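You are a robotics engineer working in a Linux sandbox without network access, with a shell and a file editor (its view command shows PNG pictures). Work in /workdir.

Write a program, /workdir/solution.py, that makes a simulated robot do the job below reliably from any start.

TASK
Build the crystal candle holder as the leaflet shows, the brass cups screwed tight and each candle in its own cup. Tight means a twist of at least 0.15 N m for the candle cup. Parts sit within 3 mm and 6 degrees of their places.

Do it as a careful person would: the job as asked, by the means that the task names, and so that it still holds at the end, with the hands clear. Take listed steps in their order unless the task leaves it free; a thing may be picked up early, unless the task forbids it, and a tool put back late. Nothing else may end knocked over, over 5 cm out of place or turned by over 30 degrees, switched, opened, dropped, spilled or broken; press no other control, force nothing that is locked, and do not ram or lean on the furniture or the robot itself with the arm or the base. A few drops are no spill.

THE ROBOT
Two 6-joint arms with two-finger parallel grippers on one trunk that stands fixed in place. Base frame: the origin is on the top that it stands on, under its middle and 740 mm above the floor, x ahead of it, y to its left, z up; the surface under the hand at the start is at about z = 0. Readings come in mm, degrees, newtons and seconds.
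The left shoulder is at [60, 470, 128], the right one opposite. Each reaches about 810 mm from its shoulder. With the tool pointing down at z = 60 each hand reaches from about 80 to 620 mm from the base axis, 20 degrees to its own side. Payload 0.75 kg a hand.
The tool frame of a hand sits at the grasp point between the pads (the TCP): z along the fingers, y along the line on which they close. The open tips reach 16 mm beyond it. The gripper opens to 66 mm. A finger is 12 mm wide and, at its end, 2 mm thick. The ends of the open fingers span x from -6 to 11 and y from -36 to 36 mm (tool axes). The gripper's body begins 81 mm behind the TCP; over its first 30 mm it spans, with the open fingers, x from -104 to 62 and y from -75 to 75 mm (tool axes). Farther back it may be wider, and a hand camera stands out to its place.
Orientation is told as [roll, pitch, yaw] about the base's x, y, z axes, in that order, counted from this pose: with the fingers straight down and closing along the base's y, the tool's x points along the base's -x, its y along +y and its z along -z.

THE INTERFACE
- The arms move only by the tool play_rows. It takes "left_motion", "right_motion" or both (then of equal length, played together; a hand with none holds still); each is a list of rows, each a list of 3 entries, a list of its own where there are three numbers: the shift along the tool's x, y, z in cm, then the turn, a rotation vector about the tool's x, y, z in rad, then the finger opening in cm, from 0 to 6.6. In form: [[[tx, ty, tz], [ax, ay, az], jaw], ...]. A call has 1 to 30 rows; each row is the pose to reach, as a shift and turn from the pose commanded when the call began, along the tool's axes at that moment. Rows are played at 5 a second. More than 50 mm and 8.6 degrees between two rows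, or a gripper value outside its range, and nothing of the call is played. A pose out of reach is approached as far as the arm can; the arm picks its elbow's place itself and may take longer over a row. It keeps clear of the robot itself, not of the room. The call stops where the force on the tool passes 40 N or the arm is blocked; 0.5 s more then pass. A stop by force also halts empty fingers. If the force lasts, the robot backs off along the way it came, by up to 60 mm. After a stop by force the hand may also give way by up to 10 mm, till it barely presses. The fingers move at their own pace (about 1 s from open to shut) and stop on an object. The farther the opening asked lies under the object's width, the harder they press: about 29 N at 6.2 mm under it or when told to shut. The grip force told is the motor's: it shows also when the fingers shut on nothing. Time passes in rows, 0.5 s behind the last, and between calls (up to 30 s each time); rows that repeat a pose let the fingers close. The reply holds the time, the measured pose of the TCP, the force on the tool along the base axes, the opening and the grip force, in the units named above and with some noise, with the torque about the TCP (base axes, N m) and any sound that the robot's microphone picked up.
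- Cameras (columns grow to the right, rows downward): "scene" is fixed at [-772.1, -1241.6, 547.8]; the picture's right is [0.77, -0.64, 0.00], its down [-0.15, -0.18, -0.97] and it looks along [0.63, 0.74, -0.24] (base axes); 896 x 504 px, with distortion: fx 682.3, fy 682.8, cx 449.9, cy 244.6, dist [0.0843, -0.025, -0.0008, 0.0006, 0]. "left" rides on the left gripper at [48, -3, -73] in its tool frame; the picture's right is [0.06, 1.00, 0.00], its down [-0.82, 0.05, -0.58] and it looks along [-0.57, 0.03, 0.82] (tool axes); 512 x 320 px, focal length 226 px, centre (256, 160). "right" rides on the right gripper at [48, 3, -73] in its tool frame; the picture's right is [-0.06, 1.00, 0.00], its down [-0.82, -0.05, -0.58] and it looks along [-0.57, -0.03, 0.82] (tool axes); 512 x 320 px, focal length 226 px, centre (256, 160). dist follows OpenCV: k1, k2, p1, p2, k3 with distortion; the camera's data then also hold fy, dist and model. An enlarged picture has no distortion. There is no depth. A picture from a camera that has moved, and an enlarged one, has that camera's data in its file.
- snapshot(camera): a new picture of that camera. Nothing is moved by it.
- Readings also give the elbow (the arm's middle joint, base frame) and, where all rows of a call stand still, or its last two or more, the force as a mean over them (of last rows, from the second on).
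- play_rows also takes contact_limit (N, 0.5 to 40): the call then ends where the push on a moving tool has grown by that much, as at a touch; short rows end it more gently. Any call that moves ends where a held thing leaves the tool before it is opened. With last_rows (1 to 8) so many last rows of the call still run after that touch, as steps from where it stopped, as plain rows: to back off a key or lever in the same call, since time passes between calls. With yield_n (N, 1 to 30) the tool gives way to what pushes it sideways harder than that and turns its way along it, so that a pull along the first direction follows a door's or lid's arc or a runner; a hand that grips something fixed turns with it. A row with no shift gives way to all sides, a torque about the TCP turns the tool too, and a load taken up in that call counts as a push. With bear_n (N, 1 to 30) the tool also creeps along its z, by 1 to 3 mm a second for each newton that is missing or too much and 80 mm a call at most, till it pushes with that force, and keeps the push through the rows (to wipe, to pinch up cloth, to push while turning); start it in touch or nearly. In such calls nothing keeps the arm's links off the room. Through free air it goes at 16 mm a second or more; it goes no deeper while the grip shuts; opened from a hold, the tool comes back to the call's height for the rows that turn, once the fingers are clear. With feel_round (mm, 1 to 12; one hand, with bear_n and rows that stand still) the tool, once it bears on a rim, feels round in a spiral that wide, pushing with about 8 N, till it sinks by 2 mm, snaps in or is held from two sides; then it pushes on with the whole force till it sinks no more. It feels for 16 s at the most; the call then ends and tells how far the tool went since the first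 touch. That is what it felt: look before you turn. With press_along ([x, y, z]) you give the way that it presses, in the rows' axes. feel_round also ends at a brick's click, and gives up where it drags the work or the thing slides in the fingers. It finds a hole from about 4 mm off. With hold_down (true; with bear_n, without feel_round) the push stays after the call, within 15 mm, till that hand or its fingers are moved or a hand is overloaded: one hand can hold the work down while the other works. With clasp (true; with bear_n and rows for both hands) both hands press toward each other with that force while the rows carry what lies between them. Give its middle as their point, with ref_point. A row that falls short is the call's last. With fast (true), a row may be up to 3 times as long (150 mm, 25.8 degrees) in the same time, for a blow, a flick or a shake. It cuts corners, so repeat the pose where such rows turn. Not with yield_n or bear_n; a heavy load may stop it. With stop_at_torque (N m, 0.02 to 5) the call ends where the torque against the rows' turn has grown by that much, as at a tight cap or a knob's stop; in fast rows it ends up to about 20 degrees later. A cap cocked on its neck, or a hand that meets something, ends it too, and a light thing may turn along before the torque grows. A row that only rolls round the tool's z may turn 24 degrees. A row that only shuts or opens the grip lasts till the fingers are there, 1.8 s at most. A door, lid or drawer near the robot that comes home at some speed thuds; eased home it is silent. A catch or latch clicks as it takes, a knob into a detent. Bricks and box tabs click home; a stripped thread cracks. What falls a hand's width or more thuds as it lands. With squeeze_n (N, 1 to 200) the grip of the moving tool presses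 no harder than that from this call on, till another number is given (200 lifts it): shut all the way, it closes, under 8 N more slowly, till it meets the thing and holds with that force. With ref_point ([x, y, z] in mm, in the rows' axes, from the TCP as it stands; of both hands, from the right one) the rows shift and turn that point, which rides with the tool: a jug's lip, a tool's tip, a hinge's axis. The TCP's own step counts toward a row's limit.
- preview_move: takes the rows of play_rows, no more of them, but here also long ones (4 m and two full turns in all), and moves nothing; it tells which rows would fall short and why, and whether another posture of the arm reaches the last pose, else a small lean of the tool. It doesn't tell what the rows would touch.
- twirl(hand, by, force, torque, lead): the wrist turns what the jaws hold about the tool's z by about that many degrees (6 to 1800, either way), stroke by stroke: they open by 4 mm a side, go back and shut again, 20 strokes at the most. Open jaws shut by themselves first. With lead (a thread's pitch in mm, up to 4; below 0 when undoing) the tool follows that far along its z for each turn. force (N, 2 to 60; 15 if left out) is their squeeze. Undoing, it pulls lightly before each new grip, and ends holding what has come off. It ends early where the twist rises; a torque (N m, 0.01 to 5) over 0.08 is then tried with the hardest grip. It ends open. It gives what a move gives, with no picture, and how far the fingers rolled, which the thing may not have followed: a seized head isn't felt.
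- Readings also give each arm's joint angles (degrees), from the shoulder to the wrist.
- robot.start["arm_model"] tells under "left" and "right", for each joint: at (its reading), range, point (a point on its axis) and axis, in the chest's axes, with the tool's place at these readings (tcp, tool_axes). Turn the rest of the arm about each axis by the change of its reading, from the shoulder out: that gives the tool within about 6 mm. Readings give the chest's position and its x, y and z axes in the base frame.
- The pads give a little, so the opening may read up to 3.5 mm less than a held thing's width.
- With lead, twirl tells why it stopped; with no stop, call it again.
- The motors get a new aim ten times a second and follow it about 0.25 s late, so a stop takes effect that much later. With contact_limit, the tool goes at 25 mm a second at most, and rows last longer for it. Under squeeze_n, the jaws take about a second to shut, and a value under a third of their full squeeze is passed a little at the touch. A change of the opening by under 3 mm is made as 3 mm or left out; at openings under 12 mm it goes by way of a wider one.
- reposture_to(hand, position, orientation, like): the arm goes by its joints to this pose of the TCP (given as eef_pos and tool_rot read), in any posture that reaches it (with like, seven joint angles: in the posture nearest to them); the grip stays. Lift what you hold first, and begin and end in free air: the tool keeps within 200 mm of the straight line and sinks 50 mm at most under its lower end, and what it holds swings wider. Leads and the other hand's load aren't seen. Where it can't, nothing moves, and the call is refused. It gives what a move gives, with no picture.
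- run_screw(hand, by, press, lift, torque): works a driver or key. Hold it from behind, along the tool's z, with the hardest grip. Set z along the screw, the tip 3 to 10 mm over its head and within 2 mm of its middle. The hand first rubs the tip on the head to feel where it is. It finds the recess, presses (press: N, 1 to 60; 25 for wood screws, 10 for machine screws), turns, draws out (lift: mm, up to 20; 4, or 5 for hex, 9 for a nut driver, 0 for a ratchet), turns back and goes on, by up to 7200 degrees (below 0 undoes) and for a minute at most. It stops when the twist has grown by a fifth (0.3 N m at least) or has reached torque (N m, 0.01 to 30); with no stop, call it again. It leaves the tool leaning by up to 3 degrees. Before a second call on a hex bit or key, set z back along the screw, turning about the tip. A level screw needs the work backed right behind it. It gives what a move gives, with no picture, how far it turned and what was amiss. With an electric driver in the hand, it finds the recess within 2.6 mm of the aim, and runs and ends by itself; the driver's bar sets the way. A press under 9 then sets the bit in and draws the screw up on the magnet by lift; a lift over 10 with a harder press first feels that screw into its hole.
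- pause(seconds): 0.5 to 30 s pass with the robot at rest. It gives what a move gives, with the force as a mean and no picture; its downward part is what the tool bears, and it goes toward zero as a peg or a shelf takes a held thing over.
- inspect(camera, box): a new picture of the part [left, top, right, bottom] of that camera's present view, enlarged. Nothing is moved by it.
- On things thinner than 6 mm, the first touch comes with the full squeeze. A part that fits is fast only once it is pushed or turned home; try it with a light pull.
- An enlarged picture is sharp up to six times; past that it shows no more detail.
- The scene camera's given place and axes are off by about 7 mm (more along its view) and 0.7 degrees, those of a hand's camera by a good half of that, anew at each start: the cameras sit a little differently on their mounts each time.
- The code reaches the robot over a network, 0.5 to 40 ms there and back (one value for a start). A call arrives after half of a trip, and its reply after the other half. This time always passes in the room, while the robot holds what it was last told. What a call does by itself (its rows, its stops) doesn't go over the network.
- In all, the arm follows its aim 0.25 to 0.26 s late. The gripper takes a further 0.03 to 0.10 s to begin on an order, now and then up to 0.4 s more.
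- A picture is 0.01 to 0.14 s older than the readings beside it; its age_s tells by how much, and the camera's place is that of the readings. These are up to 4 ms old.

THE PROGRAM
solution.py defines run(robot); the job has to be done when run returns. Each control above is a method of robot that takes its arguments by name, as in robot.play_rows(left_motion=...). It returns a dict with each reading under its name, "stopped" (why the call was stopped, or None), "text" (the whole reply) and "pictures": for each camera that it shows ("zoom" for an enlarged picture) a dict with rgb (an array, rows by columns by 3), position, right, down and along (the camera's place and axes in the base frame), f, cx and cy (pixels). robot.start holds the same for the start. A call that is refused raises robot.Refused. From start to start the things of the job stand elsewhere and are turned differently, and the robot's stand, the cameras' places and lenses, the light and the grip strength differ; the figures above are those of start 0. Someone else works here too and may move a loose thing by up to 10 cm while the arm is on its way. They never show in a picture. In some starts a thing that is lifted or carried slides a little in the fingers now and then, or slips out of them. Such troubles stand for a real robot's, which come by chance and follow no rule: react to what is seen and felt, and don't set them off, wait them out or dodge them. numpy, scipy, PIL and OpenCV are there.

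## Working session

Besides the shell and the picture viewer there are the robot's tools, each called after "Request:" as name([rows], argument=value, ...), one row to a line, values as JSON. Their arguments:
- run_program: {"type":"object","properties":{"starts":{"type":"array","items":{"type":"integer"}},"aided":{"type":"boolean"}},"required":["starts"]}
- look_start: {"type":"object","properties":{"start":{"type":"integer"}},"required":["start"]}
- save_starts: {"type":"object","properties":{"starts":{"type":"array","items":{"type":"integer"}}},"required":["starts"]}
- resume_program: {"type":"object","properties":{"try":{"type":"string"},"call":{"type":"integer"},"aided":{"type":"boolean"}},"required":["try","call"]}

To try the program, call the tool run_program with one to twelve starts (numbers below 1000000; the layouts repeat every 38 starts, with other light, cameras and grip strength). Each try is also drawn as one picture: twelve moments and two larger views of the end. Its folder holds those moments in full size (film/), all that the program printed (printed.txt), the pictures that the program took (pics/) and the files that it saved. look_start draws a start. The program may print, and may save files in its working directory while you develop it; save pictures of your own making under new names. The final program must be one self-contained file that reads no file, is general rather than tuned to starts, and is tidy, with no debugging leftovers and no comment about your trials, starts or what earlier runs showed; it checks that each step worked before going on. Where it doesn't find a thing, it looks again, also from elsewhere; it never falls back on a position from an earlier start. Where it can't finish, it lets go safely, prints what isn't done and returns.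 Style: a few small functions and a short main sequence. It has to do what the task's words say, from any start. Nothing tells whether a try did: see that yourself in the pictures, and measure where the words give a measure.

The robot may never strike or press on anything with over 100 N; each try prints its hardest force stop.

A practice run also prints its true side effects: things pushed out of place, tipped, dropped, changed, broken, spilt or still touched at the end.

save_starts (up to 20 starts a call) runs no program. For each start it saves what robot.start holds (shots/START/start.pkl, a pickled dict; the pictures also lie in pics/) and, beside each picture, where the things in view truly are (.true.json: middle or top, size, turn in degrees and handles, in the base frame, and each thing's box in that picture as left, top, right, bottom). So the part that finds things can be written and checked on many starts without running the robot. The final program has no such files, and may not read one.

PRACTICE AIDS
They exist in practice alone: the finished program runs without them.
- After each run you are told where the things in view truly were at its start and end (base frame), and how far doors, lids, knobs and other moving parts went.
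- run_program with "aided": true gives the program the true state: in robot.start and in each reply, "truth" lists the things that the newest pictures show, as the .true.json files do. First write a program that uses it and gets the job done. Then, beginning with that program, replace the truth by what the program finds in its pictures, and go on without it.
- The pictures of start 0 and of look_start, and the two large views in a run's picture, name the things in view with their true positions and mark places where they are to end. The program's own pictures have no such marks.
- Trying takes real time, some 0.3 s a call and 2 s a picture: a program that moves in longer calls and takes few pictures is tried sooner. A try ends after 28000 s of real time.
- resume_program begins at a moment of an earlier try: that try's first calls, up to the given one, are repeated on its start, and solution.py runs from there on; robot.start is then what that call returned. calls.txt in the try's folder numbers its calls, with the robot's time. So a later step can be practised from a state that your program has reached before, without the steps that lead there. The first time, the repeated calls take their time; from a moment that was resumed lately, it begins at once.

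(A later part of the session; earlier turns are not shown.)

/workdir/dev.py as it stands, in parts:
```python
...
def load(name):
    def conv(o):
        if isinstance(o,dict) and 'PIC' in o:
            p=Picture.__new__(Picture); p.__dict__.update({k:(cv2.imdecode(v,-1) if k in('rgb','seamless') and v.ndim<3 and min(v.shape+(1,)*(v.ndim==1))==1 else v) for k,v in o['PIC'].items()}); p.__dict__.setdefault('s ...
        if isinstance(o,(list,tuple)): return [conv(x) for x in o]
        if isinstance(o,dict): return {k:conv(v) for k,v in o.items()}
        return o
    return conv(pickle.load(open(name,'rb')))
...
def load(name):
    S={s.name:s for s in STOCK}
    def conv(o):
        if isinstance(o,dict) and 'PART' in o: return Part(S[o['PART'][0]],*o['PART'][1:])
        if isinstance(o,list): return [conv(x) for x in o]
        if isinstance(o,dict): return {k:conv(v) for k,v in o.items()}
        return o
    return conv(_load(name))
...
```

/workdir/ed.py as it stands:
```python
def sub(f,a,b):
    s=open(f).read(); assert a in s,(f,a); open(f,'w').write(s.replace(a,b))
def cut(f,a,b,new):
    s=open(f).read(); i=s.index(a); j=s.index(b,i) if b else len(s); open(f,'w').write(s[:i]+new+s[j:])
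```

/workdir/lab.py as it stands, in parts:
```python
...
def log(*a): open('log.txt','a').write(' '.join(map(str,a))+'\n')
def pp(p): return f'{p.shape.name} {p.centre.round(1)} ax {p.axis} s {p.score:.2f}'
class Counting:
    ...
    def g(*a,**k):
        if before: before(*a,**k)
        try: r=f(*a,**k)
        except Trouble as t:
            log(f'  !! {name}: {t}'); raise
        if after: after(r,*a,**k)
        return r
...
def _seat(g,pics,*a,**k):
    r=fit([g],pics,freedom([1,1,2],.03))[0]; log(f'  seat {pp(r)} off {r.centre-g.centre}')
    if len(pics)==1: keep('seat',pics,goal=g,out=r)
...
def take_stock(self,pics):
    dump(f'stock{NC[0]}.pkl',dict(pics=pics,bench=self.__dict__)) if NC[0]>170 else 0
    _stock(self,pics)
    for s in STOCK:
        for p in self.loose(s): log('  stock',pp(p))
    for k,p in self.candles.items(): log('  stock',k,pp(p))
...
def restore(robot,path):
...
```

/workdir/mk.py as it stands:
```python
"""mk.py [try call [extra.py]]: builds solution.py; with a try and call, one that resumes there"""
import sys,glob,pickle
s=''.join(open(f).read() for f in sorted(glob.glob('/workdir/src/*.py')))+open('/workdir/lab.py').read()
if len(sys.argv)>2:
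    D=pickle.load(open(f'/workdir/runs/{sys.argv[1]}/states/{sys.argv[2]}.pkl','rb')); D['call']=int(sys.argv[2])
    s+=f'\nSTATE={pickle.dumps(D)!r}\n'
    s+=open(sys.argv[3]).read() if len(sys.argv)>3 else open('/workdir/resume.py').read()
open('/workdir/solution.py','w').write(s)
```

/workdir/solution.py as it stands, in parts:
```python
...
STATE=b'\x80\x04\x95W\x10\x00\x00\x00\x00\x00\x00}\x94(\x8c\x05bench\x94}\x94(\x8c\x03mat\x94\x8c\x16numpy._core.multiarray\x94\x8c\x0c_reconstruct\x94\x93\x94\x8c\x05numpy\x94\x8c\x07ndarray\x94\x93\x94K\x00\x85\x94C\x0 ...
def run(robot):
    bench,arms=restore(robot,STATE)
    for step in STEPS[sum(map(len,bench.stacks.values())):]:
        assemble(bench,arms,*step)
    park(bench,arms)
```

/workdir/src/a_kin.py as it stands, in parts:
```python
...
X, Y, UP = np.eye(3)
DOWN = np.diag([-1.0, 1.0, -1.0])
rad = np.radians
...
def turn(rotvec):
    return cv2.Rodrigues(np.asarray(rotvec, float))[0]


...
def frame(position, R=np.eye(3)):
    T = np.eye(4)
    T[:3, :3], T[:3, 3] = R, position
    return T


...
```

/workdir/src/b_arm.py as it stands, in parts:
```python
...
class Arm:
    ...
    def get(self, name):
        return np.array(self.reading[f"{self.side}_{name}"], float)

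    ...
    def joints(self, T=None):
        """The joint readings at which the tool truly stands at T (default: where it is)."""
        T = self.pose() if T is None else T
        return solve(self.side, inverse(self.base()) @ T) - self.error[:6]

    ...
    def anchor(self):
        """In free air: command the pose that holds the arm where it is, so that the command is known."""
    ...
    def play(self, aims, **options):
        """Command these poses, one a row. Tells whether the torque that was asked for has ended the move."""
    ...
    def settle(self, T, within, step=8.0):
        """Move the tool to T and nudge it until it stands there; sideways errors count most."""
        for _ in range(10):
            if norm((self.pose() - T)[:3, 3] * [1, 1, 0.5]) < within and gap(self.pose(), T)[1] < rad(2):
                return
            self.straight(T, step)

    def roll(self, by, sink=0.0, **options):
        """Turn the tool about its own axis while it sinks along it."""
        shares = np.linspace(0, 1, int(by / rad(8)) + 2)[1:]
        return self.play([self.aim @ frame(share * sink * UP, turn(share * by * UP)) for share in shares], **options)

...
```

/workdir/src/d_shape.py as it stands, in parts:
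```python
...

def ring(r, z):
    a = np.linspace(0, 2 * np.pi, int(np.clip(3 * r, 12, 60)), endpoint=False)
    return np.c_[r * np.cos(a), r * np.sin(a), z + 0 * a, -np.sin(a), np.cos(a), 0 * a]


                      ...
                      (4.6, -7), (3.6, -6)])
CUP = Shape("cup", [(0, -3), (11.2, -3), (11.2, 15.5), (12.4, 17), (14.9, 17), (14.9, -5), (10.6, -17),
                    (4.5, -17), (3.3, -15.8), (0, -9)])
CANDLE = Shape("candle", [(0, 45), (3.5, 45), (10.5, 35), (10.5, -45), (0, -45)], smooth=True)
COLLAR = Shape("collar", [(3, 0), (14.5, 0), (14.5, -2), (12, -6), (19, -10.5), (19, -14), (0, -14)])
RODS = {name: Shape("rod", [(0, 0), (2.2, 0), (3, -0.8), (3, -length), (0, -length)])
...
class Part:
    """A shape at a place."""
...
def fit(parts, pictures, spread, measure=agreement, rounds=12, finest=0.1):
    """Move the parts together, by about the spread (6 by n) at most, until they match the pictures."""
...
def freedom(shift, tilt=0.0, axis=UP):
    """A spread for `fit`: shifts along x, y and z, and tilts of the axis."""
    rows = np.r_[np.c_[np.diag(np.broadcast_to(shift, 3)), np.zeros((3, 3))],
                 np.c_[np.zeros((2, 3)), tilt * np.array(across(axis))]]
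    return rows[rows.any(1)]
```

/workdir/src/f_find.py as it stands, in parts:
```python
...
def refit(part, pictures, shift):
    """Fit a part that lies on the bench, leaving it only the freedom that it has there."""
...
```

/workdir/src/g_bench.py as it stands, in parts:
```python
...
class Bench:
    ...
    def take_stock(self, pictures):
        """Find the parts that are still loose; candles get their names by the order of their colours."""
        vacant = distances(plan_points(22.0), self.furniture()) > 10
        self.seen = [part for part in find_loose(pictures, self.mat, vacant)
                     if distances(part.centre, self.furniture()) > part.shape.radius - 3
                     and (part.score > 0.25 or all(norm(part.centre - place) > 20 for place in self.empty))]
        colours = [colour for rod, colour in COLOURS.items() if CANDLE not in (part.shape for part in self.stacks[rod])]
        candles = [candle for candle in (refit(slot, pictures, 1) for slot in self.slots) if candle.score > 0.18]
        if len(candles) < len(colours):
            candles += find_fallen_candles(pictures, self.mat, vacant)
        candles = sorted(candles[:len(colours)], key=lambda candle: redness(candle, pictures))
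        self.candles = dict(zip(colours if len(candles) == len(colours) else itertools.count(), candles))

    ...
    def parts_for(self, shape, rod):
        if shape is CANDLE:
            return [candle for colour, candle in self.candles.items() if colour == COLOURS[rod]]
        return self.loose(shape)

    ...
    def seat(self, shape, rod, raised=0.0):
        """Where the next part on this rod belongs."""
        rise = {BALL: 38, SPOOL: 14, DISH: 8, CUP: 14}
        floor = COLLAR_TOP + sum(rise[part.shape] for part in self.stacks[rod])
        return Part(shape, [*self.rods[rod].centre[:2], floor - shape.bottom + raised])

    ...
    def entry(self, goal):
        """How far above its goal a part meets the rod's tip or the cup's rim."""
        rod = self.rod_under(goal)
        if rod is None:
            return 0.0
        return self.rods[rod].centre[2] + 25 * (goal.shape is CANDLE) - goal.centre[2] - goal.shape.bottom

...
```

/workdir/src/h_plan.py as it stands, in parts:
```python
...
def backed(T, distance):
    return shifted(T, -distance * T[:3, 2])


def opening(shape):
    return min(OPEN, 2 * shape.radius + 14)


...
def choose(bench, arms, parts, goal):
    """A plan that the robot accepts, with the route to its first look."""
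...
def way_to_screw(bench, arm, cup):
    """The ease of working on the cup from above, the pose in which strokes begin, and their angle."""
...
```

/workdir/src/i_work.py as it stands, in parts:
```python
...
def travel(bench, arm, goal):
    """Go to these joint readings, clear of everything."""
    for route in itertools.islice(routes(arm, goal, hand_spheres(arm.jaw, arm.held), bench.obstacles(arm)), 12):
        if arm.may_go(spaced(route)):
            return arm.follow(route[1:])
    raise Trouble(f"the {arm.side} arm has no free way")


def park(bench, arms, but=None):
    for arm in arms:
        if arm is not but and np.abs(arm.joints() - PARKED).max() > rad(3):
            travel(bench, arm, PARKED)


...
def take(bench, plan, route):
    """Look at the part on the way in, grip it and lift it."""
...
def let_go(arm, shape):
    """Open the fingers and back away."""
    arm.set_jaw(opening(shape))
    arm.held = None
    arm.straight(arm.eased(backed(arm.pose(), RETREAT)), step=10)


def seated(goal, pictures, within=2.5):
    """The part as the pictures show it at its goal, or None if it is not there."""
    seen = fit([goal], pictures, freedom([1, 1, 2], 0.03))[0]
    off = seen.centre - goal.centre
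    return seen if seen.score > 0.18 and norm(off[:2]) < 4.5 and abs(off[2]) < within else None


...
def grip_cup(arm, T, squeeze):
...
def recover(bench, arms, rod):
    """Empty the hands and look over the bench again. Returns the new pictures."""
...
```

View /workdir/v/m.png

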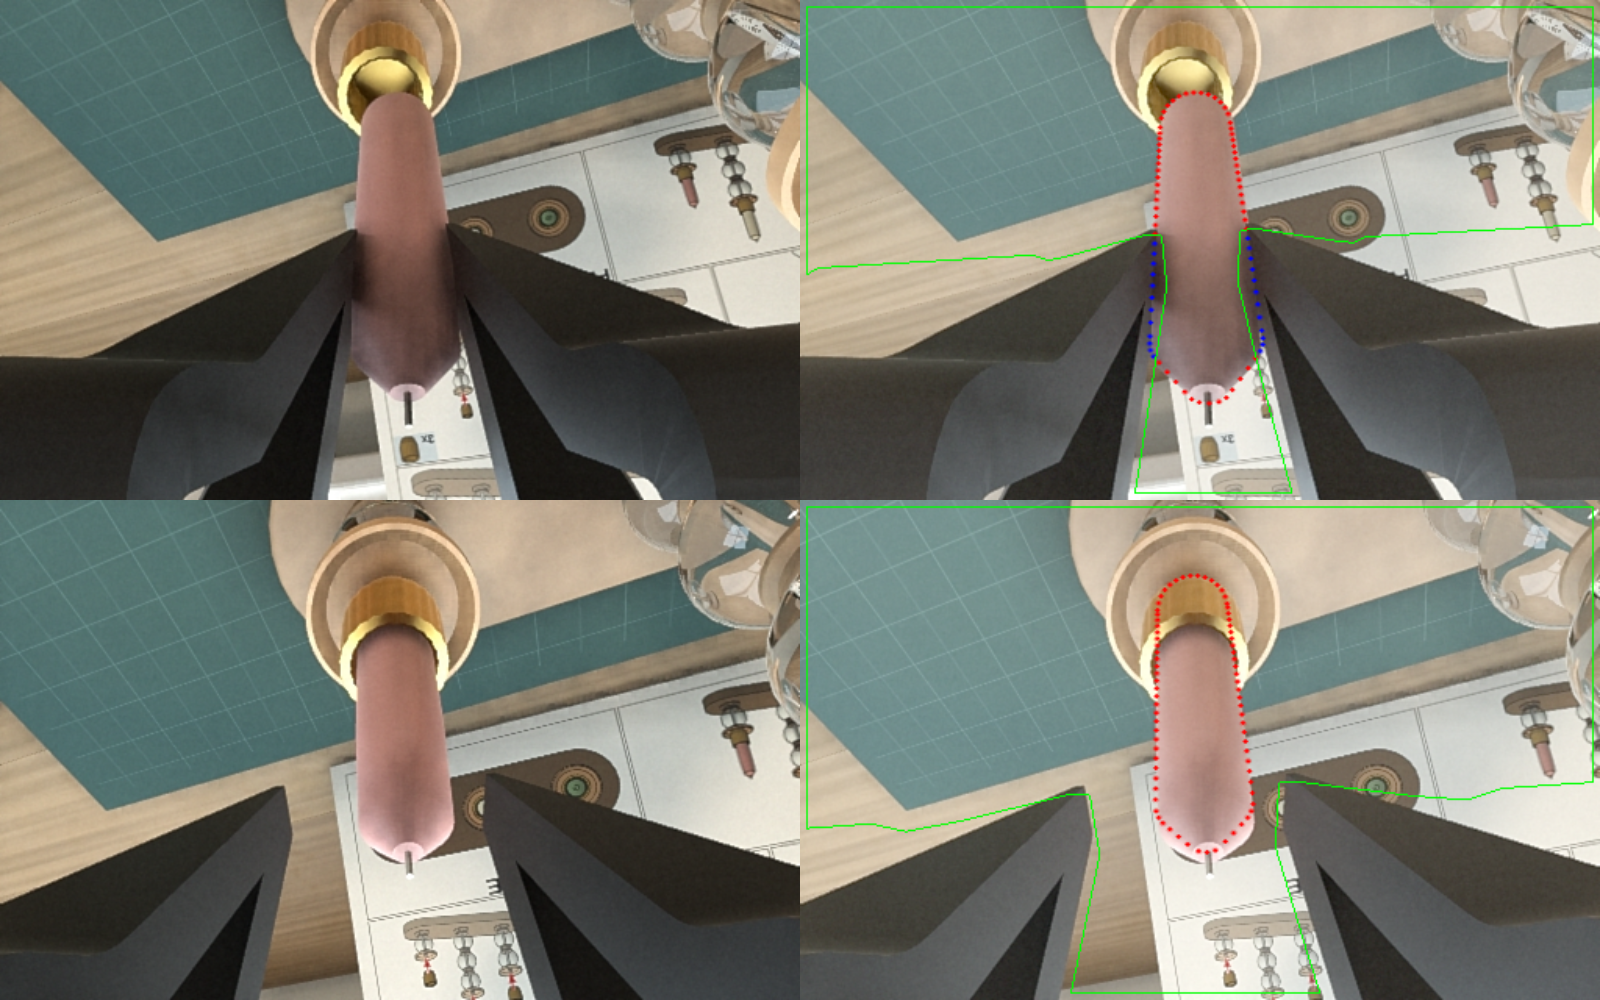

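```bash
cd /workdir && python - <<'E'
from ed import *
sub('src/d_shape.py','''def ring(r, z):''','''class Planted(Shape):
    """A candle whose foot is hidden in the rack or in a cup."""

    def edges(self, eye):
        edges = np.r_[super().edges(eye), ring(*self.outline[1])]
        return edges[edges[:, 2] > -20]


def ring(r, z):''')
sub('src/d_shape.py','''COLLAR = Shape''','''PLANTED = Planted("candle", CANDLE.outline, smooth=True)
COLLAR = Shape''')
sub('src/d_shape.py','[(0, -3), (11.2, -3),','[(0, -2), (11.2, -2),')
sub('src/g_bench.py','CUP: 14}','CUP: 15}')
sub('src/g_bench.py','25 * (goal.shape is CANDLE)','25.5 * (goal.shape is CANDLE)')
sub('src/g_bench.py','refit(slot, pictures, 1)','refit(slot, pictures, 2)')
sub('src/i_work.py','seen = fit([goal], pictures, freedom([1, 1, 2], 0.03))[0]','seen = fit([Part(PLANTED, goal.centre) if goal.shape is CANDLE else goal], pictures, freedom([1, 1, 2], 0.03))[0]')
sub('lab.py',"r=fit([g],pics,freedom([1,1,2],.03))[0]","r=fit([Part(PLANTED,g.centre) if g.shape is CANDLE else g],pics,freedom([1,1,2],.03))[0]")
E
cat > t7.py <<'E'
from dev import *
for f in sorted(glob.glob('runs/0[12][49]*/looks/*seat.pkl')):
    D=load(f); g=D['goal']
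    if g.shape is CANDLE:
        for sp in(freedom([1,1,2],.03),freedom([1,1,1],.02)):
            r=fit([Part(PLANTED,g.centre+UP)],D['pics'],sp)[0]; print(f,pp(r),r.centre-g.centre-UP)
E
python t7.py
cat > x.py <<'E'
def run(robot):
    bench,arms=restore(robot,STATE)
    for arm in arms: arm.anchor()
    arm=arms[0]; cup=bench.stacks['medium'][-1]; _,T,stroke=way_to_screw(bench,arm,cup); park(bench,arms,but=arm)
    T=T@frame([0,0,0],turn(rad(90)*UP))
    arm.jaw=opening(CUP); travel(bench,arm,arm.joints(backed(T,32))); arm.settle(T,2)
    grip_cup(arm,T,200); log('UNDO')
    for d in [.4]*8+[1]*6+[3]*4: arm.play([arm.aim@frame([0,0,0],turn(-rad(d)*UP))])
    log('REDO')
    for d in [3]*12:
        arm.roll(rad(d))
        if arm.get('wrist_torque')[2]>.3: break
    let_go(arm,CUP)
    for rod,where,tilt in (('short',[260,-200,160],10),('medium',[250,250,180],25),('tall',[120,120,110],15)):
        plan,route=choose(bench,arms,bench.parts_for(CANDLE,rod),bench.seat(CANDLE,rod)); park(bench,arms,but=plan.arm); arm=plan.arm
        take(bench,plan,route)
        travel(bench,arm,arm.joints(frame(where,turn(rad(tilt)*Y)@turn(rad(40)*UP)@DOWN))); let_go(arm,CANDLE)
    for k in range(2): bench.take_stock(recover(bench,arms,'tall'))
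E
python mk.py 024_start38 984 x.py; sed -n '984,985p' runs/024_start38/calls.txt
```

```text
runs/019_start38/looks/1124_seat.pkl candle [354.19 -74.32 148.58] tilt 1.6 ax [ 0.03 -0.01  1.  ] s 0.35 [-0.97 -0.01  0.08]
runs/019_start38/looks/1124_seat.pkl candle [355.17 -74.64 149.26] tilt 0.4 ax [-0.01 -0.    1.  ] s 0.35 [ 0.01 -0.32  0.76]
runs/019_start38/looks/1171_seat.pkl candle [356.45 124.65 199.63] tilt 4.4 ax [ 0.08 -0.01  1.  ] s 0.48 [ 1.38 -1.04 -0.87]
runs/019_start38/looks/1171_seat.pkl candle [356.84 124.55 200.07] tilt 1.8 ax [0.03 0.   1.  ] s 0.45 [ 1.77 -1.14 -0.43]
runs/019_start38/looks/1208_seat.pkl candle [357.35  24.78 251.54] tilt 5.0 ax [ 0.09 -0.02  1.  ] s 0.41 [ 2.24 -0.9  -0.96]
runs/019_start38/looks/1208_seat.pkl candle [355.14  25.48 253.31] tilt 2.2 ax [-0.03  0.02  1.  ] s 0.35 [ 0.03 -0.2   0.81]
runs/024_start38/looks/1017_seat.pkl candle [354.53 -74.01 145.3 ] tilt 5.3 ax [ 0.09 -0.02  1.  ] s 0.35 [-0.63  0.3  -3.2 ]
runs/024_start38/looks/1017_seat.pkl candle [357.03 -75.29 148.07] tilt 1.8 ax [-0.02  0.02  1.  ] s 0.35 [ 1.87 -0.98 -0.43]
984 1139.5 s inspect
985 1140.5 s pause
```

Request:
resume_program(try="024_start38", call=984)

```text
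start 38: the program crashed; ended at 1222 s after 72 calls; force stops 0; side effects: none; picture: runs/025_start38/film.png
truly, at the start (base frame, mm): crystal ball middle [378.0, 244.0, 28.0], turned 121.0 degrees; spool spacer middle [167.0, 204.0, 12.0], turned -165.0 degrees; crystal ball middle [91.0, 61.0, 19.0], turned -144.0 degrees; drip dish middle [273.0, -185.0, 16.0], turned -32.0 degrees; green candle middle [220.0, -57.0, 59.0], turned -90.0 degrees; crystal ball middle [236.0, 424.0, 19.0], turned -102.0 degrees; spool spacer middle [207.0, 141.0, 16.0], turned -25.0 degrees; crystal ball middle [109.0, 229.0, 19.0], turned 178.0 degrees; spool spacer middle [363.0, 337.0, 16.0], turned 49.0 degrees; drip dish middle [256.0, -278.0, 16.0], turned 173.0 degrees; cream candle middle [220.0, -102.0, 59.0], turned -90.0 degrees; crystal ball middle [433.0, 376.0, 19.0], turned -125.0 degrees; drip dish middle [359.0, -174.0, 16.0], turned -83.0 degrees; pink candle middle [220.0, -12.0, 59.0], turned -90.0 degrees; candle cup middle [104.0, -140.0, 17.0], turned -51.0 degrees; candle cup middle [343.0, -320.0, 15.0], turned 178.0 degrees
truly, at the end (base frame, mm): crystal ball middle [350.0, 25.0, 62.0], turned 91.0 degrees; spool spacer middle [350.0, 24.0, 88.0], turned -16.0 degrees; crystal ball middle [350.0, -75.0, 62.0], turned 54.0 degrees; drip dish middle [350.0, 25.0, 192.0], turned -31.0 degrees; green candle middle [248.0, 265.0, 19.0], turned 108.0 degrees; crystal ball middle [350.0, 125.0, 114.0], turned -177.0 degrees; spool spacer middle [350.0, 24.0, 140.0], turned -28.0 degrees; crystal ball middle [350.0, 25.0, 114.0], turned 163.0 degrees; spool spacer middle [351.0, 125.0, 88.0], turned 33.0 degrees; crystal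 ball middle [350.0, 24.0, 166.0], turned -145.0 degrees; drip dish middle [350.0, -75.0, 88.0], turned 174.0 degrees; cream candle middle [220.0, -101.0, 59.0], turned -90.0 degrees; crystal ball middle [349.0, 125.0, 62.0], turned 159.0 degrees; drip dish middle [350.0, 125.0, 140.0], turned -86.0 degrees; pink candle middle [279.0, -178.0, 19.0], turned 112.0 degrees; candle cup middle [350.0, -75.0, 106.0], turned 79.0 degrees
Traceback (most recent call last):
  File "solution.py", line 1678, in run
    take(bench,plan,route)
    ~~~~^^^^^^^^^^^^^^^^^^
  File "solution.py", line 1589, in g
    try: r=f(*a,**k)
           ~^^^^^^^^
  File "solution.py", line 1255, in take
    seen = locate(bench, part, pictures)
  File "solution.py", line 1589, in g
    try: r=f(*a,**k)
           ~^^^^^^^^
  File "solution.py", line 1244, in locate
    raise Replan
<run_path>.Replan
```

```bash
cd /workdir && wc -l src/*.py lab.py dev.py mk.py && cat src/a_kin.py src/b_arm.py src/c_calib.py
```

```text
  125 src/a_kin.py
  254 src/b_arm.py
  113 src/c_calib.py
  175 src/d_shape.py
   89 src/e_room.py
  201 src/f_find.py
  119 src/g_bench.py
  131 src/h_plan.py
  346 src/i_work.py
  107 lab.py
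   83 dev.py
    8 mk.py
 1751 total
import collections
import contextlib
import functools
import itertools

import cv2
import numpy as np
from scipy import ndimage, optimize
from scipy.spatial.transform import Rotation

# ---------------------------------------------------------------- geometry (mm, radians)

X, Y, UP = np.eye(3)
DOWN = np.diag([-1.0, 1.0, -1.0])
rad = np.radians
norm = np.linalg.norm


def unit(v):
    return v / np.maximum(norm(v, axis=-1, keepdims=True), 1e-9)


def turn(rotvec):
    return cv2.Rodrigues(np.asarray(rotvec, float))[0]


def rotvec(R):
    return Rotation.from_matrix(R).as_rotvec()


def angle(a, b):
    return np.arccos(np.clip(unit(a) @ unit(b), -1, 1))


def swing(a, b):
    """The shortest rotation that takes direction a to direction b."""
    axis = np.cross(a, b)
    return turn(unit(axis if norm(axis) > 1e-6 else across(a)[0]) * angle(a, b))


def across(axis):
    """Two unit vectors square to the axis and to each other."""
    u = unit(np.cross(axis, X if abs(axis[0]) < 0.8 else Y))
    return u, np.cross(axis, u)


def frame(position, R=np.eye(3)):
    T = np.eye(4)
    T[:3, :3], T[:3, 3] = R, position
    return T


def apply(T, points):
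    return np.asarray(points) @ T[:3, :3].T + T[:3, 3]


def inverse(T):
    return frame(-T[:3, 3] @ T[:3, :3], T[:3, :3].T)


def shifted(T, by):
    return frame(T[:3, 3] + by, T[:3, :3])


def between(A, B, share):
    R = A[:3, :3] @ turn(share * rotvec(A[:3, :3].T @ B[:3, :3]))
    return frame(A[:3, 3] + share * (B[:3, 3] - A[:3, 3]), R)


def gap(A, B):
    """Distance and angle between two poses."""
    cosine = (np.trace(A[:3, :3].T @ B[:3, :3]) - 1) / 2
    return norm(A[:3, 3] - B[:3, 3]), np.arccos(np.clip(cosine, -1, 1))


# ---------------------------------------------------------------- the arms' kinematics

UPPER, FORE, HAND, BEND = 305.85, 300.0, 199.85, rad(11.227)
SHOULDER = {"left": np.array([60.0, 470, 128]), "right": np.array([60.0, -470, 128])}
SENSE = {"left": np.array([-1, 1, 1, -1, 1, -1]), "right": np.ones(6)}
LOWEST, HIGHEST = rad([-170, -100, 13, -170, 8, -172]), rad([170, 68, 175, 170, 125, 172])


def chain(side, q):
    """Tool pose, and a point on and the direction of each joint's axis."""
    waist = turn(q[0] * UP)
    shoulder = SHOULDER[side]
    elbow = shoulder + UPPER * (waist @ turn((q[1] + BEND) * Y))[:, 2]
    fore = waist @ turn((q[1] + q[2]) * Y)
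    wrist = elbow + FORE * fore[:, 2]
    pitch = fore @ turn(q[3] * UP) @ turn(q[4] * Y)
    R = pitch @ turn(q[5] * UP)
    points = np.array([shoulder, shoulder, elbow, wrist, wrist, wrist])
    axes = np.array([UP, waist[:, 1], waist[:, 1], fore[:, 2], pitch[:, 1], R[:, 2]])
    return frame(wrist + HAND * R[:, 2], R), points, axes


def forward(side, q):
    return chain(side, q)[0]


def solve(side, T):
    """Joint angles for a tool pose; beyond reach, those of the stretched arm."""
    w = T[:3, 3] - HAND * T[:3, 2] - SHOULDER[side]
    d = np.clip(norm(w), 20, UPPER + FORE - 1e-6)
    waist, lean = np.arctan2(w[1], w[0]), np.arctan2(norm(w[:2]), w[2])
    upper = lean - np.arccos((UPPER ** 2 + d * d - FORE ** 2) / (2 * UPPER * d))
    fore = lean + np.arccos((FORE ** 2 + d * d - UPPER ** 2) / (2 * FORE * d))
    M = (turn(waist * UP) @ turn(fore * Y)).T @ T[:3, :3]
    return np.array([waist, upper - BEND, fore - upper + BEND, np.arctan2(M[1, 2], M[0, 2]),
                     np.arccos(np.clip(M[2, 2], -1, 1)), np.arctan2(M[2, 1], -M[2, 0])])


def sag(side, q):
    """How far the soft joints hang below their command."""
    T, points, axes = chain(side, q)
    loads = [(0.8, points[1:3].mean(0), 2), (0.7, points[2:4].mean(0), 3),
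             (0.8, points[3] + 80 * T[:3, 2], 6)]
    torque = np.zeros(6)
    for mass, centre, joints in loads:
        levers = np.cross(centre - points[:joints], -9.81e-3 * mass * UP)
        torque[:joints] += (levers * axes[:joints]).sum(1)
    return torque * rad([0, 0.19, 0.19, 1.0, 1.0, 0])


# ---------------------------------------------------------------- moving and looking

OPEN = 66.0
FRICTION, MOST_TRIM = rad([0.2, 0.5, 0.22, 0.08, 0.1, 0.15]), rad([0.6, 1.5, 1.5, 0.6, 0.8, 0.6])


class Trouble(Exception):
    """A step did not work out."""


def camera_mount(side):
    s = 1 if side == "left" else -1
    axes = np.array([[0.0605 * s, 0.9982, 0], [-0.8165, 0.0495 * s, -0.5753], [-0.5743, 0.0348 * s, 0.8179]])
    return frame([47.7, -2.8 * s, -72.6], Rotation.from_matrix(axes.T).as_matrix())


def fingers(jaw):
    """The corners of cross sections of the two fingers, from the tip back, in the tool's axes."""
    sections = [(16, -5.5, 6, 0, 2), (-5, -12.5, 13, 2, 13), (-25, -20, 21, 4.5, 22), (-35, -24, 29, 6, 26),
                (-46, -25, 29, 7, 28), (-62, -21, 24, 7, 28)]
    corners = [[(x, jaw / 2 + y, z) for x in xs for y in (inner, outer)] for z, *xs, inner, outer in sections]
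    return np.array([corners, np.multiply(corners, [1, -1, 1])])


class Picture:
    """A hand camera's picture, put together from one or more tiles, with the camera's calibrated pose."""

    def __init__(self, arm, tiles):
        first = tiles[0]
        self.side, self.q, self.jaw = arm.side, arm.read_joints(), arm.width()
        self.f, self.centre = first["f"], np.array([first["cx"], first["cy"]]) - 0.5
        corners = np.round([(first["cy"] - tile["cy"], first["cx"] - tile["cx"]) for tile in tiles]).astype(int)
        rows, columns = first["rgb"].shape[:2]
        self.rgb = np.zeros((*corners.max(0) + (rows, columns), 3), np.uint8)
        self.seamless = np.zeros(self.rgb.shape[:2], np.uint8)
        for (v, u), tile in zip(corners, tiles):
            self.rgb[v:v + rows, u:u + columns] = tile["rgb"]
            self.seamless[v + 2:v + rows - 2, u + 2:u + columns - 2] = 1
        axes = Rotation.from_matrix(np.c_[first["right"], first["down"], first["along"]]).as_matrix()
        self.read = frame(first["position"], axes) @ inverse(camera_mount(arm.side))
        self.place(arm)

    def place(self, arm):
        self.tool = arm.corrected(self.read, self.q)
        self.pose = self.tool @ arm.mount()
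        self.eye = self.pose[:3, 3]

    def project(self, points):
        c = (points - self.eye) @ self.pose[:3, :3]
        return c[..., :2] / np.maximum(c[..., 2:], 1e-3) * self.f + self.centre

    def rays(self, pixels):
        c = (np.asarray(pixels, float) - self.centre) / self.f
        return c @ self.pose[:3, :2].T + self.pose[:3, 2]

    def on_level(self, pixels, z):
        rays = self.rays(pixels)
        return self.eye + rays * (z - self.eye[2]) / rays[..., 2:]

    def clear(self):
        """Where the fingers do not block the view."""
        clear = self.seamless.copy()
        for finger in self.project(apply(self.tool, fingers(self.jaw))).astype(np.int32):
            for piece in zip(finger, finger[1:]):
                cv2.fillConvexPoly(clear, cv2.convexHull(np.concatenate(piece)), 0)
        return cv2.erode(clear, np.ones((5, 5)), borderValue=0) > 0

    def shows(self, points):
        u, v = np.clip(self.project(points), 0, np.array(self.clear.shape[::-1]) - 1).astype(int).T
        return self.clear[v, u].T

    def edges(self):
        """Edges as complex numbers (angle: twice the gradient's, size: up to 1), at ever coarser scales."""
        colour = cv2.GaussianBlur(np.log(self.rgb.astype(np.float32) + 12), (0, 0), 1.0)
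        gx, gy = (cv2.Sobel(colour, cv2.CV_32F, *order, scale=1 / 8) for order in ((1, 0), (0, 1)))
        field = np.dstack([(gx * gx - gy * gy).sum(2), (2 * gx * gy).sum(2)])
        size = norm(field, axis=-1)
        floor = 6 * np.median(size[self.clear]) + 1e-4
        levels = [field * (self.clear / (cv2.dilate(size, np.ones((5, 5))) + floor))[..., None]]
        for gain in (1.5, 1.7, 1.8, 1.8, 1.8):
            levels.append(gain * cv2.pyrDown(levels[-1]))
        return levels

    def edges_at(self, pixels, blur):
        level = int(np.clip(np.round(np.log2(blur)), 0, len(self.edges) - 1))
        values = cv2.remap(self.edges[level], (pixels / 2 ** level).astype(np.float32), None, cv2.INTER_LINEAR)
        return values.view(np.complex64)[..., 0]


class Arm:
    """One arm. Poses are true ones: the calibration in `error` turns readings into them."""

    reading = None  # the robot's last reply, which tells of both arms

    def __init__(self, robot, side):
        self.robot, self.side, Arm.reading = robot, side, robot.start
        self.error = np.zeros(17)  # joint zeros, base shift, camera shift, camera turn, base tilt
        self.jaw, self.aim, self.held = OPEN, None, None
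        self.heading, self.trim = np.zeros((2, 6))  # each joint's last direction, and what its command lacked

    def get(self, name):
        return np.array(self.reading[f"{self.side}_{name}"], float)

    def width(self):
        return float(self.get("grip_width"))

    def read_joints(self):
        return rad(np.delete(self.get("joint angles"), 2)) * SENSE[self.side]

    def read_pose(self):
        R = Rotation.from_euler("xyz", self.get("tool_rot"), degrees=True).as_matrix()
        return frame(self.get("eef_pos"), R @ DOWN)

    def corrected(self, read, q):
        return self.pose_at(q) @ inverse(forward(self.side, q)) @ read

    def base(self):
        tilt, foot = turn(np.r_[self.error[15:], 0]), SHOULDER[self.side] * [1, 1, 0]
        return frame(foot - tilt @ foot + self.error[6:9], tilt)

    def mount(self):
        nominal = camera_mount(self.side)
        return frame(nominal[:3, 3] + self.error[9:12], turn(self.error[12:15]) @ nominal[:3, :3])

    def pose(self):
        return self.corrected(self.read_pose(), self.read_joints())

    def joints(self, T=None):
        """The joint readings at which the tool truly stands at T (default: where it is)."""
        T = self.pose() if T is None else T
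        return solve(self.side, inverse(self.base()) @ T) - self.error[:6]

    def pose_at(self, q):
        return self.base() @ forward(self.side, q + self.error[:6])

    def ask(self, name, **arguments):
        try:
            return getattr(self.robot, name)(**arguments)
        except self.robot.Refused as refusal:
            raise Trouble(f"{name} was refused: {refusal}") from None

    def call(self, name, **arguments):
        Arm.reading = self.ask(name, **arguments)
        return self.reading["stopped"]

    def anchor(self):
        """In free air: command the pose that holds the arm where it is, so that the command is known."""
        self.call("pause", seconds=0.5)
        q = self.read_joints()
        q = np.clip(q - sag(self.side, q), LOWEST - rad([4, 3, 0, 4, 4, 2]), HIGHEST + rad([4, 1, 2, 4, 0.5, 2]))
        self.aim, (self.heading, self.trim) = forward(self.side, q), np.zeros((2, 6))
        angles = Rotation.from_matrix(self.aim[:3, :3] @ DOWN).as_euler("xyz", degrees=True)
        self.call("reposture_to", hand=self.side, position=self.aim[:3, 3].tolist(),
                  orientation=angles.tolist(), like=self.get("joint angles").tolist())

    def rows(self, aims):
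        rows, last = [], np.zeros(3)
        for T in inverse(self.aim) @ aims:
            short = rotvec(T[:3, :3])
            last = min(short, short - 2 * np.pi * unit(short), key=lambda way: norm(way - last))
            rows.append([(T[:3, 3] / 10).tolist(), last.tolist(), self.jaw / 10])
        return {f"{self.side}_motion": rows}

    def play(self, aims, **options):
        """Command these poses, one a row. Tells whether the torque that was asked for has ended the move."""
        for first in range(0, len(aims), 30):
            stopped = self.call("play_rows", **self.rows(aims[first:first + 30]), **options)
            self.aim = aims[first:first + 30][-1]
            if stopped or "out of reach" in self.reading["text"]:
                self.anchor()
                if "torque grew" in str(stopped):
                    return True
                raise Trouble(f"the {self.side} arm was stopped: {stopped or 'out of reach'}")
        return False

    def may_go(self, way):
        """Whether the robot, which keeps clear of its own body, would go through these joint readings."""
        way = [way[i] for i in np.unique(np.linspace(0, len(way) - 1, 30).astype(int))]
        aims = [forward(self.side, q - sag(self.side, q)) for q in way]
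        return "every row is in reach" in self.ask("preview_move", **self.rows(aims))["text"]

    def follow(self, way, step=35.0, **options):
        """Go through these joint readings, making up for sag, friction and the last errors."""
        here, command, aims = self.joints(), solve(self.side, self.aim), []
        for q in way:
            need = np.tanh((q - here) / rad(0.1))
            self.heading += np.abs(need) * (np.sign(need) - self.heading)
            self.trim *= np.exp(-np.abs(q - here).max() / rad(40))
            goal = q - sag(self.side, q) + FRICTION * self.heading + self.trim
            goal[2] = max(goal[2], BEND + rad(1))
            aims += rows_between(self.side, command, goal, step)
            here, command = q, goal
        self.play(aims, **options)
        self.trim = np.clip(self.trim + 0.6 * (here - self.joints()), -MOST_TRIM, MOST_TRIM)

    def straight(self, T, step=35.0, **options):
        """Move the tool to T in a straight line."""
        self.follow(self.line(self.pose(), T, min(step, 15)), step, **options)

    def line(self, A, B, step=15.0):
        distance, turned = gap(A, B)
        count = int(max(distance / step, turned / 0.1)) + 1
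        return [self.joints(between(A, B, (i + 1) / count)) for i in range(count)]

    def settle(self, T, within, step=8.0):
        """Move the tool to T and nudge it until it stands there; sideways errors count most."""
        for _ in range(10):
            if norm((self.pose() - T)[:3, 3] * [1, 1, 0.5]) < within and gap(self.pose(), T)[1] < rad(2):
                return
            self.straight(T, step)

    def roll(self, by, sink=0.0, **options):
        """Turn the tool about its own axis while it sinks along it."""
        shares = np.linspace(0, 1, int(by / rad(8)) + 2)[1:]
        return self.play([self.aim @ frame(share * sink * UP, turn(share * by * UP)) for share in shares], **options)

    def eased(self, T):
        """T, leaned outward as far as it takes for the elbow to stay bent."""
        hinge = unit(np.cross(T[:3, 3] - SHOULDER[self.side], UP))
        leaned = (frame(T[:3, 3], turn(lean * hinge) @ T[:3, :3]) for lean in rad(np.arange(9)))
        return next((P for P in leaned if self.joints(P)[2] > rad(28)), T)

    def set_jaw(self, opening, **options):
        self.jaw = float(opening)
        self.play([self.aim], **options)

    def look(self, *boxes):
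        replies = [self.ask("inspect", camera=self.side, box=[int(v) for v in box]) for box in boxes]
        return Picture(self, [reply["pictures"]["zoom"] for reply in replies])

    def look_around(self):
        """The upper two thirds of the camera's view, enlarged three times."""
        self.call("pause", seconds=0.5)
        return self.look(*[(x, y, x + 171, y + 107) for x in (0, 170, 341) for y in (0, 106)])

    def look_at(self, point, radius):
        """An enlarged picture of what lies within radius of the point."""
        c = apply(inverse(self.pose() @ self.mount()), point)
        half = np.clip(225.7 * radius * norm(c) / max(c[2], 1) ** 2, 27, 160) * np.array([1.6, 1])
        middle = np.clip(225.7 * c[:2] / max(c[2], 1) + [256, 160], half, [512, 320] - half)
        return self.look(np.r_[middle - half, middle + half].round())


def rows_between(side, q0, q1, step):
    """Poses from q0 to q1 by the joints, near enough to each other to be rows."""
    for count in itertools.count(1):
        poses = [forward(side, q0 + (q1 - q0) * i / count) for i in range(count + 1)]
        gaps = np.array([gap(a, b) for a, b in zip(poses, poses[1:])])
        if gaps[:, 0].max() < max(step, 10) * 1.3 and gaps[:, 1].max() < 0.14:
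            return poses[1:]


# ---------------------------------------------------------------- calibration on the mat's grid

MAT_TOP, GRID = 9.0, 20.0
SURVEY = {
    "left": [[-3, -13, 86, -25, 89, -155], [-52, -15, 101, -22, 70, -128], [-12, -12, 80, -3, 110, 13],
             [-36, -9, 85, 33, 102, 58], [-28, 9, 57, -15, 106, 95], [-61, -14, 87, -16, 106, 70],
             [-62, -13, 81, 2, 111, 127], [-67, -14, 93, 27, 78, 136], [-2, -29, 103, -11, 109, 80]],
    "right": [[27, -33, 100, 0, 108, -71], [84, -20, 97, -31, 84, -111], [51, 8, 57, 4, 111, -70],
              [29, 11, 57, 11, 109, -3], [62, -28, 98, 19, 111, 24], [48, -27, 106, 32, 84, 85],
              [42, 16, 54, 31, 105, 141], [43, 7, 64, -7, 81, 139], [5, -23, 103, 29, 77, 126]]}
PARKED = rad([0, -15, 90, 0, 100, 0])
ERROR_SPREAD = np.r_[rad([3, 0.7, 0.7, 5, 4, 3]), 15, 15, 1, 4, 4, 4, rad([0.4, 0.4, 0.3, 0.5, 0.5])]


def mat_colour(rgb):
    r, g, b = cv2.split(cv2.GaussianBlur(rgb.astype(np.float32), (0, 0), 2))
    total = r + g + b + 1
    return ((g - r) / total > 0.06) & ((g - b) / total > -0.05) & (total > 90)


def grid_marks(picture):
    """Pieces of the mat's thin light lines: both ends of each, as rays in the camera's axes."""
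    grey = cv2.GaussianBlur(np.log(picture.rgb.sum(2, dtype=np.float32) + 20), (0, 0), 1.5)
    gx, gy, xx, xy, yy = (cv2.Sobel(grey, cv2.CV_32F, a, b) / (8 if a + b == 1 else 4)
                          for a, b in ((1, 0), (0, 1), (2, 0), (1, 1), (0, 2)))
    spread = np.hypot((xx - yy) / 2, xy)
    crest, flank = (xx + yy) / 2 - spread, (xx + yy) / 2 + spread
    normal = np.exp(0.5j * np.arctan2(-2 * xy, yy - xx))
    off = -(gx * normal.real + gy * normal.imag) / np.minimum(crest, -1e-6)
    on = cv2.erode(mat_colour(picture.rgb) * picture.seamless, np.ones((9, 9))) > 0
    on &= (crest < -0.004) & (np.abs(flank) < -0.3 * crest) & (np.abs(off) < 0.7)
    count, label = cv2.connectedComponents(on.astype(np.uint8))
    v, u = np.nonzero(on)
    point, label = u + 1j * v + (off * normal)[on], label[on]
    size = np.bincount(label, minlength=count)

    def mean(values):
        return (np.bincount(label, values.real, count) + 1j * np.bincount(label, values.imag, count)) / np.maximum(size, 1)

    middle = mean(point)
    along, scatter = mean((point - middle[label]) ** 2), mean(np.abs(point - middle[label]) ** 2).real
    good = (np.abs(along) > 16) & (scatter - np.abs(along) < 0.5)
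    ends = (middle + np.sqrt(3 * along) * [[-1], [1]] - complex(*picture.centre))[:, good].T / picture.f
    return np.stack([ends.real, ends.imag, np.ones(ends.shape)], axis=-1)


def calibrate(arm, pictures):
    """Fit the arm's errors so that the grid is square and regular in all views."""
    marks = [(picture, grid_marks(picture)) for picture in pictures]
    if sum(len(rays) for _, rays in marks) < 200:
        raise Trouble(f"the {arm.side} camera does not show the mat's grid")

    def on_mat(error):
        arm.error = error
        ends = []
        for picture, rays in marks:
            picture.place(arm)
            rays = rays @ picture.pose[:3, :3].T
            ends.append(picture.eye[:2] + rays[..., :2] * (MAT_TOP - picture.eye[2]) / np.minimum(rays[..., 2:], -0.05))
        return np.concatenate(ends)

    def bearings(error):
        return np.angle(np.diff(on_mat(error), axis=1)[:, 0] @ [1, 1j])

    def places(error):
        return on_mat(error)[square, :, family[square]]

    def misfit(ends):
        return np.r_[(ends.mean(1) + GRID / 2) % GRID - GRID / 2, ends[:, 0] - ends[:, 1]]

    def fit(residual, error, scales):
        for scale in scales:
            error = gauss_newton(residual, error, ERROR_SPREAD, scale, weight=0.5)
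        return error

    def scales(widths):
        return [np.repeat([width, 0.3], square.sum()) for width in widths]

    level = fit(lambda error: np.sin(4 * bearings(error)) / 4, np.zeros(17), [0.3, 0.1, 0.04, 0.02])
    square = np.abs(np.sin(2 * bearings(level))) < 0.15
    family = (np.abs(np.cos(bearings(level))) > 0.7).astype(int)
    at_level, slopes = places(level), jacobian(places, level, ERROR_SPREAD)

    def roughly(error):
        return misfit(at_level + slopes @ ((error - level) / ERROR_SPREAD))

    doubt = ERROR_SPREAD * np.r_[0.2, 0.5, 0.5, 0.02, 0.05, 0.2, 0.5, 0.5, np.ones(4), np.zeros(5)]
    guesses = level + np.random.default_rng(0).normal(size=(40, 17)) * doubt
    best = min((fit(roughly, guess, scales([5, 2])) for guess in guesses),
               key=lambda error: np.minimum(np.abs(roughly(error)), 2).sum())
    error = fit(lambda error: misfit(places(error)), best, scales([2, 1, 0.5]))
    error[6:8] = (error[6:8] + GRID / 2) % GRID - GRID / 2
    share = np.mean(np.abs(misfit(places(error))[:square.sum()]) < 1)
    if share < 0.85:
        arm.error = np.zeros(17)
        raise Trouble(f"the {arm.side} arm's views of the grid do not agree")
    for picture in pictures:
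        picture.place(arm)
    return share


def jacobian(function, x, steps):
    y = function(x)
    return np.stack([function(x + 1e-4 * step) - y for step in np.diag(steps)], axis=-1) / 1e-4


def gauss_newton(residual, x, spread, scale, weight=1.0, rounds=3):
    """Robust least squares; x is expected within `spread` of zero, residuals within `scale`."""
    for _ in range(rounds):
        r, J = residual(x) / scale, jacobian(lambda x: residual(x) / scale, x, spread)
        w = weight / (1 + r * r) ** 1.5
        x = x - spread * np.linalg.solve(J.T @ (J * w[:, None]) + np.eye(len(x)), J.T @ (w * r) + x / spread)
    return x
```

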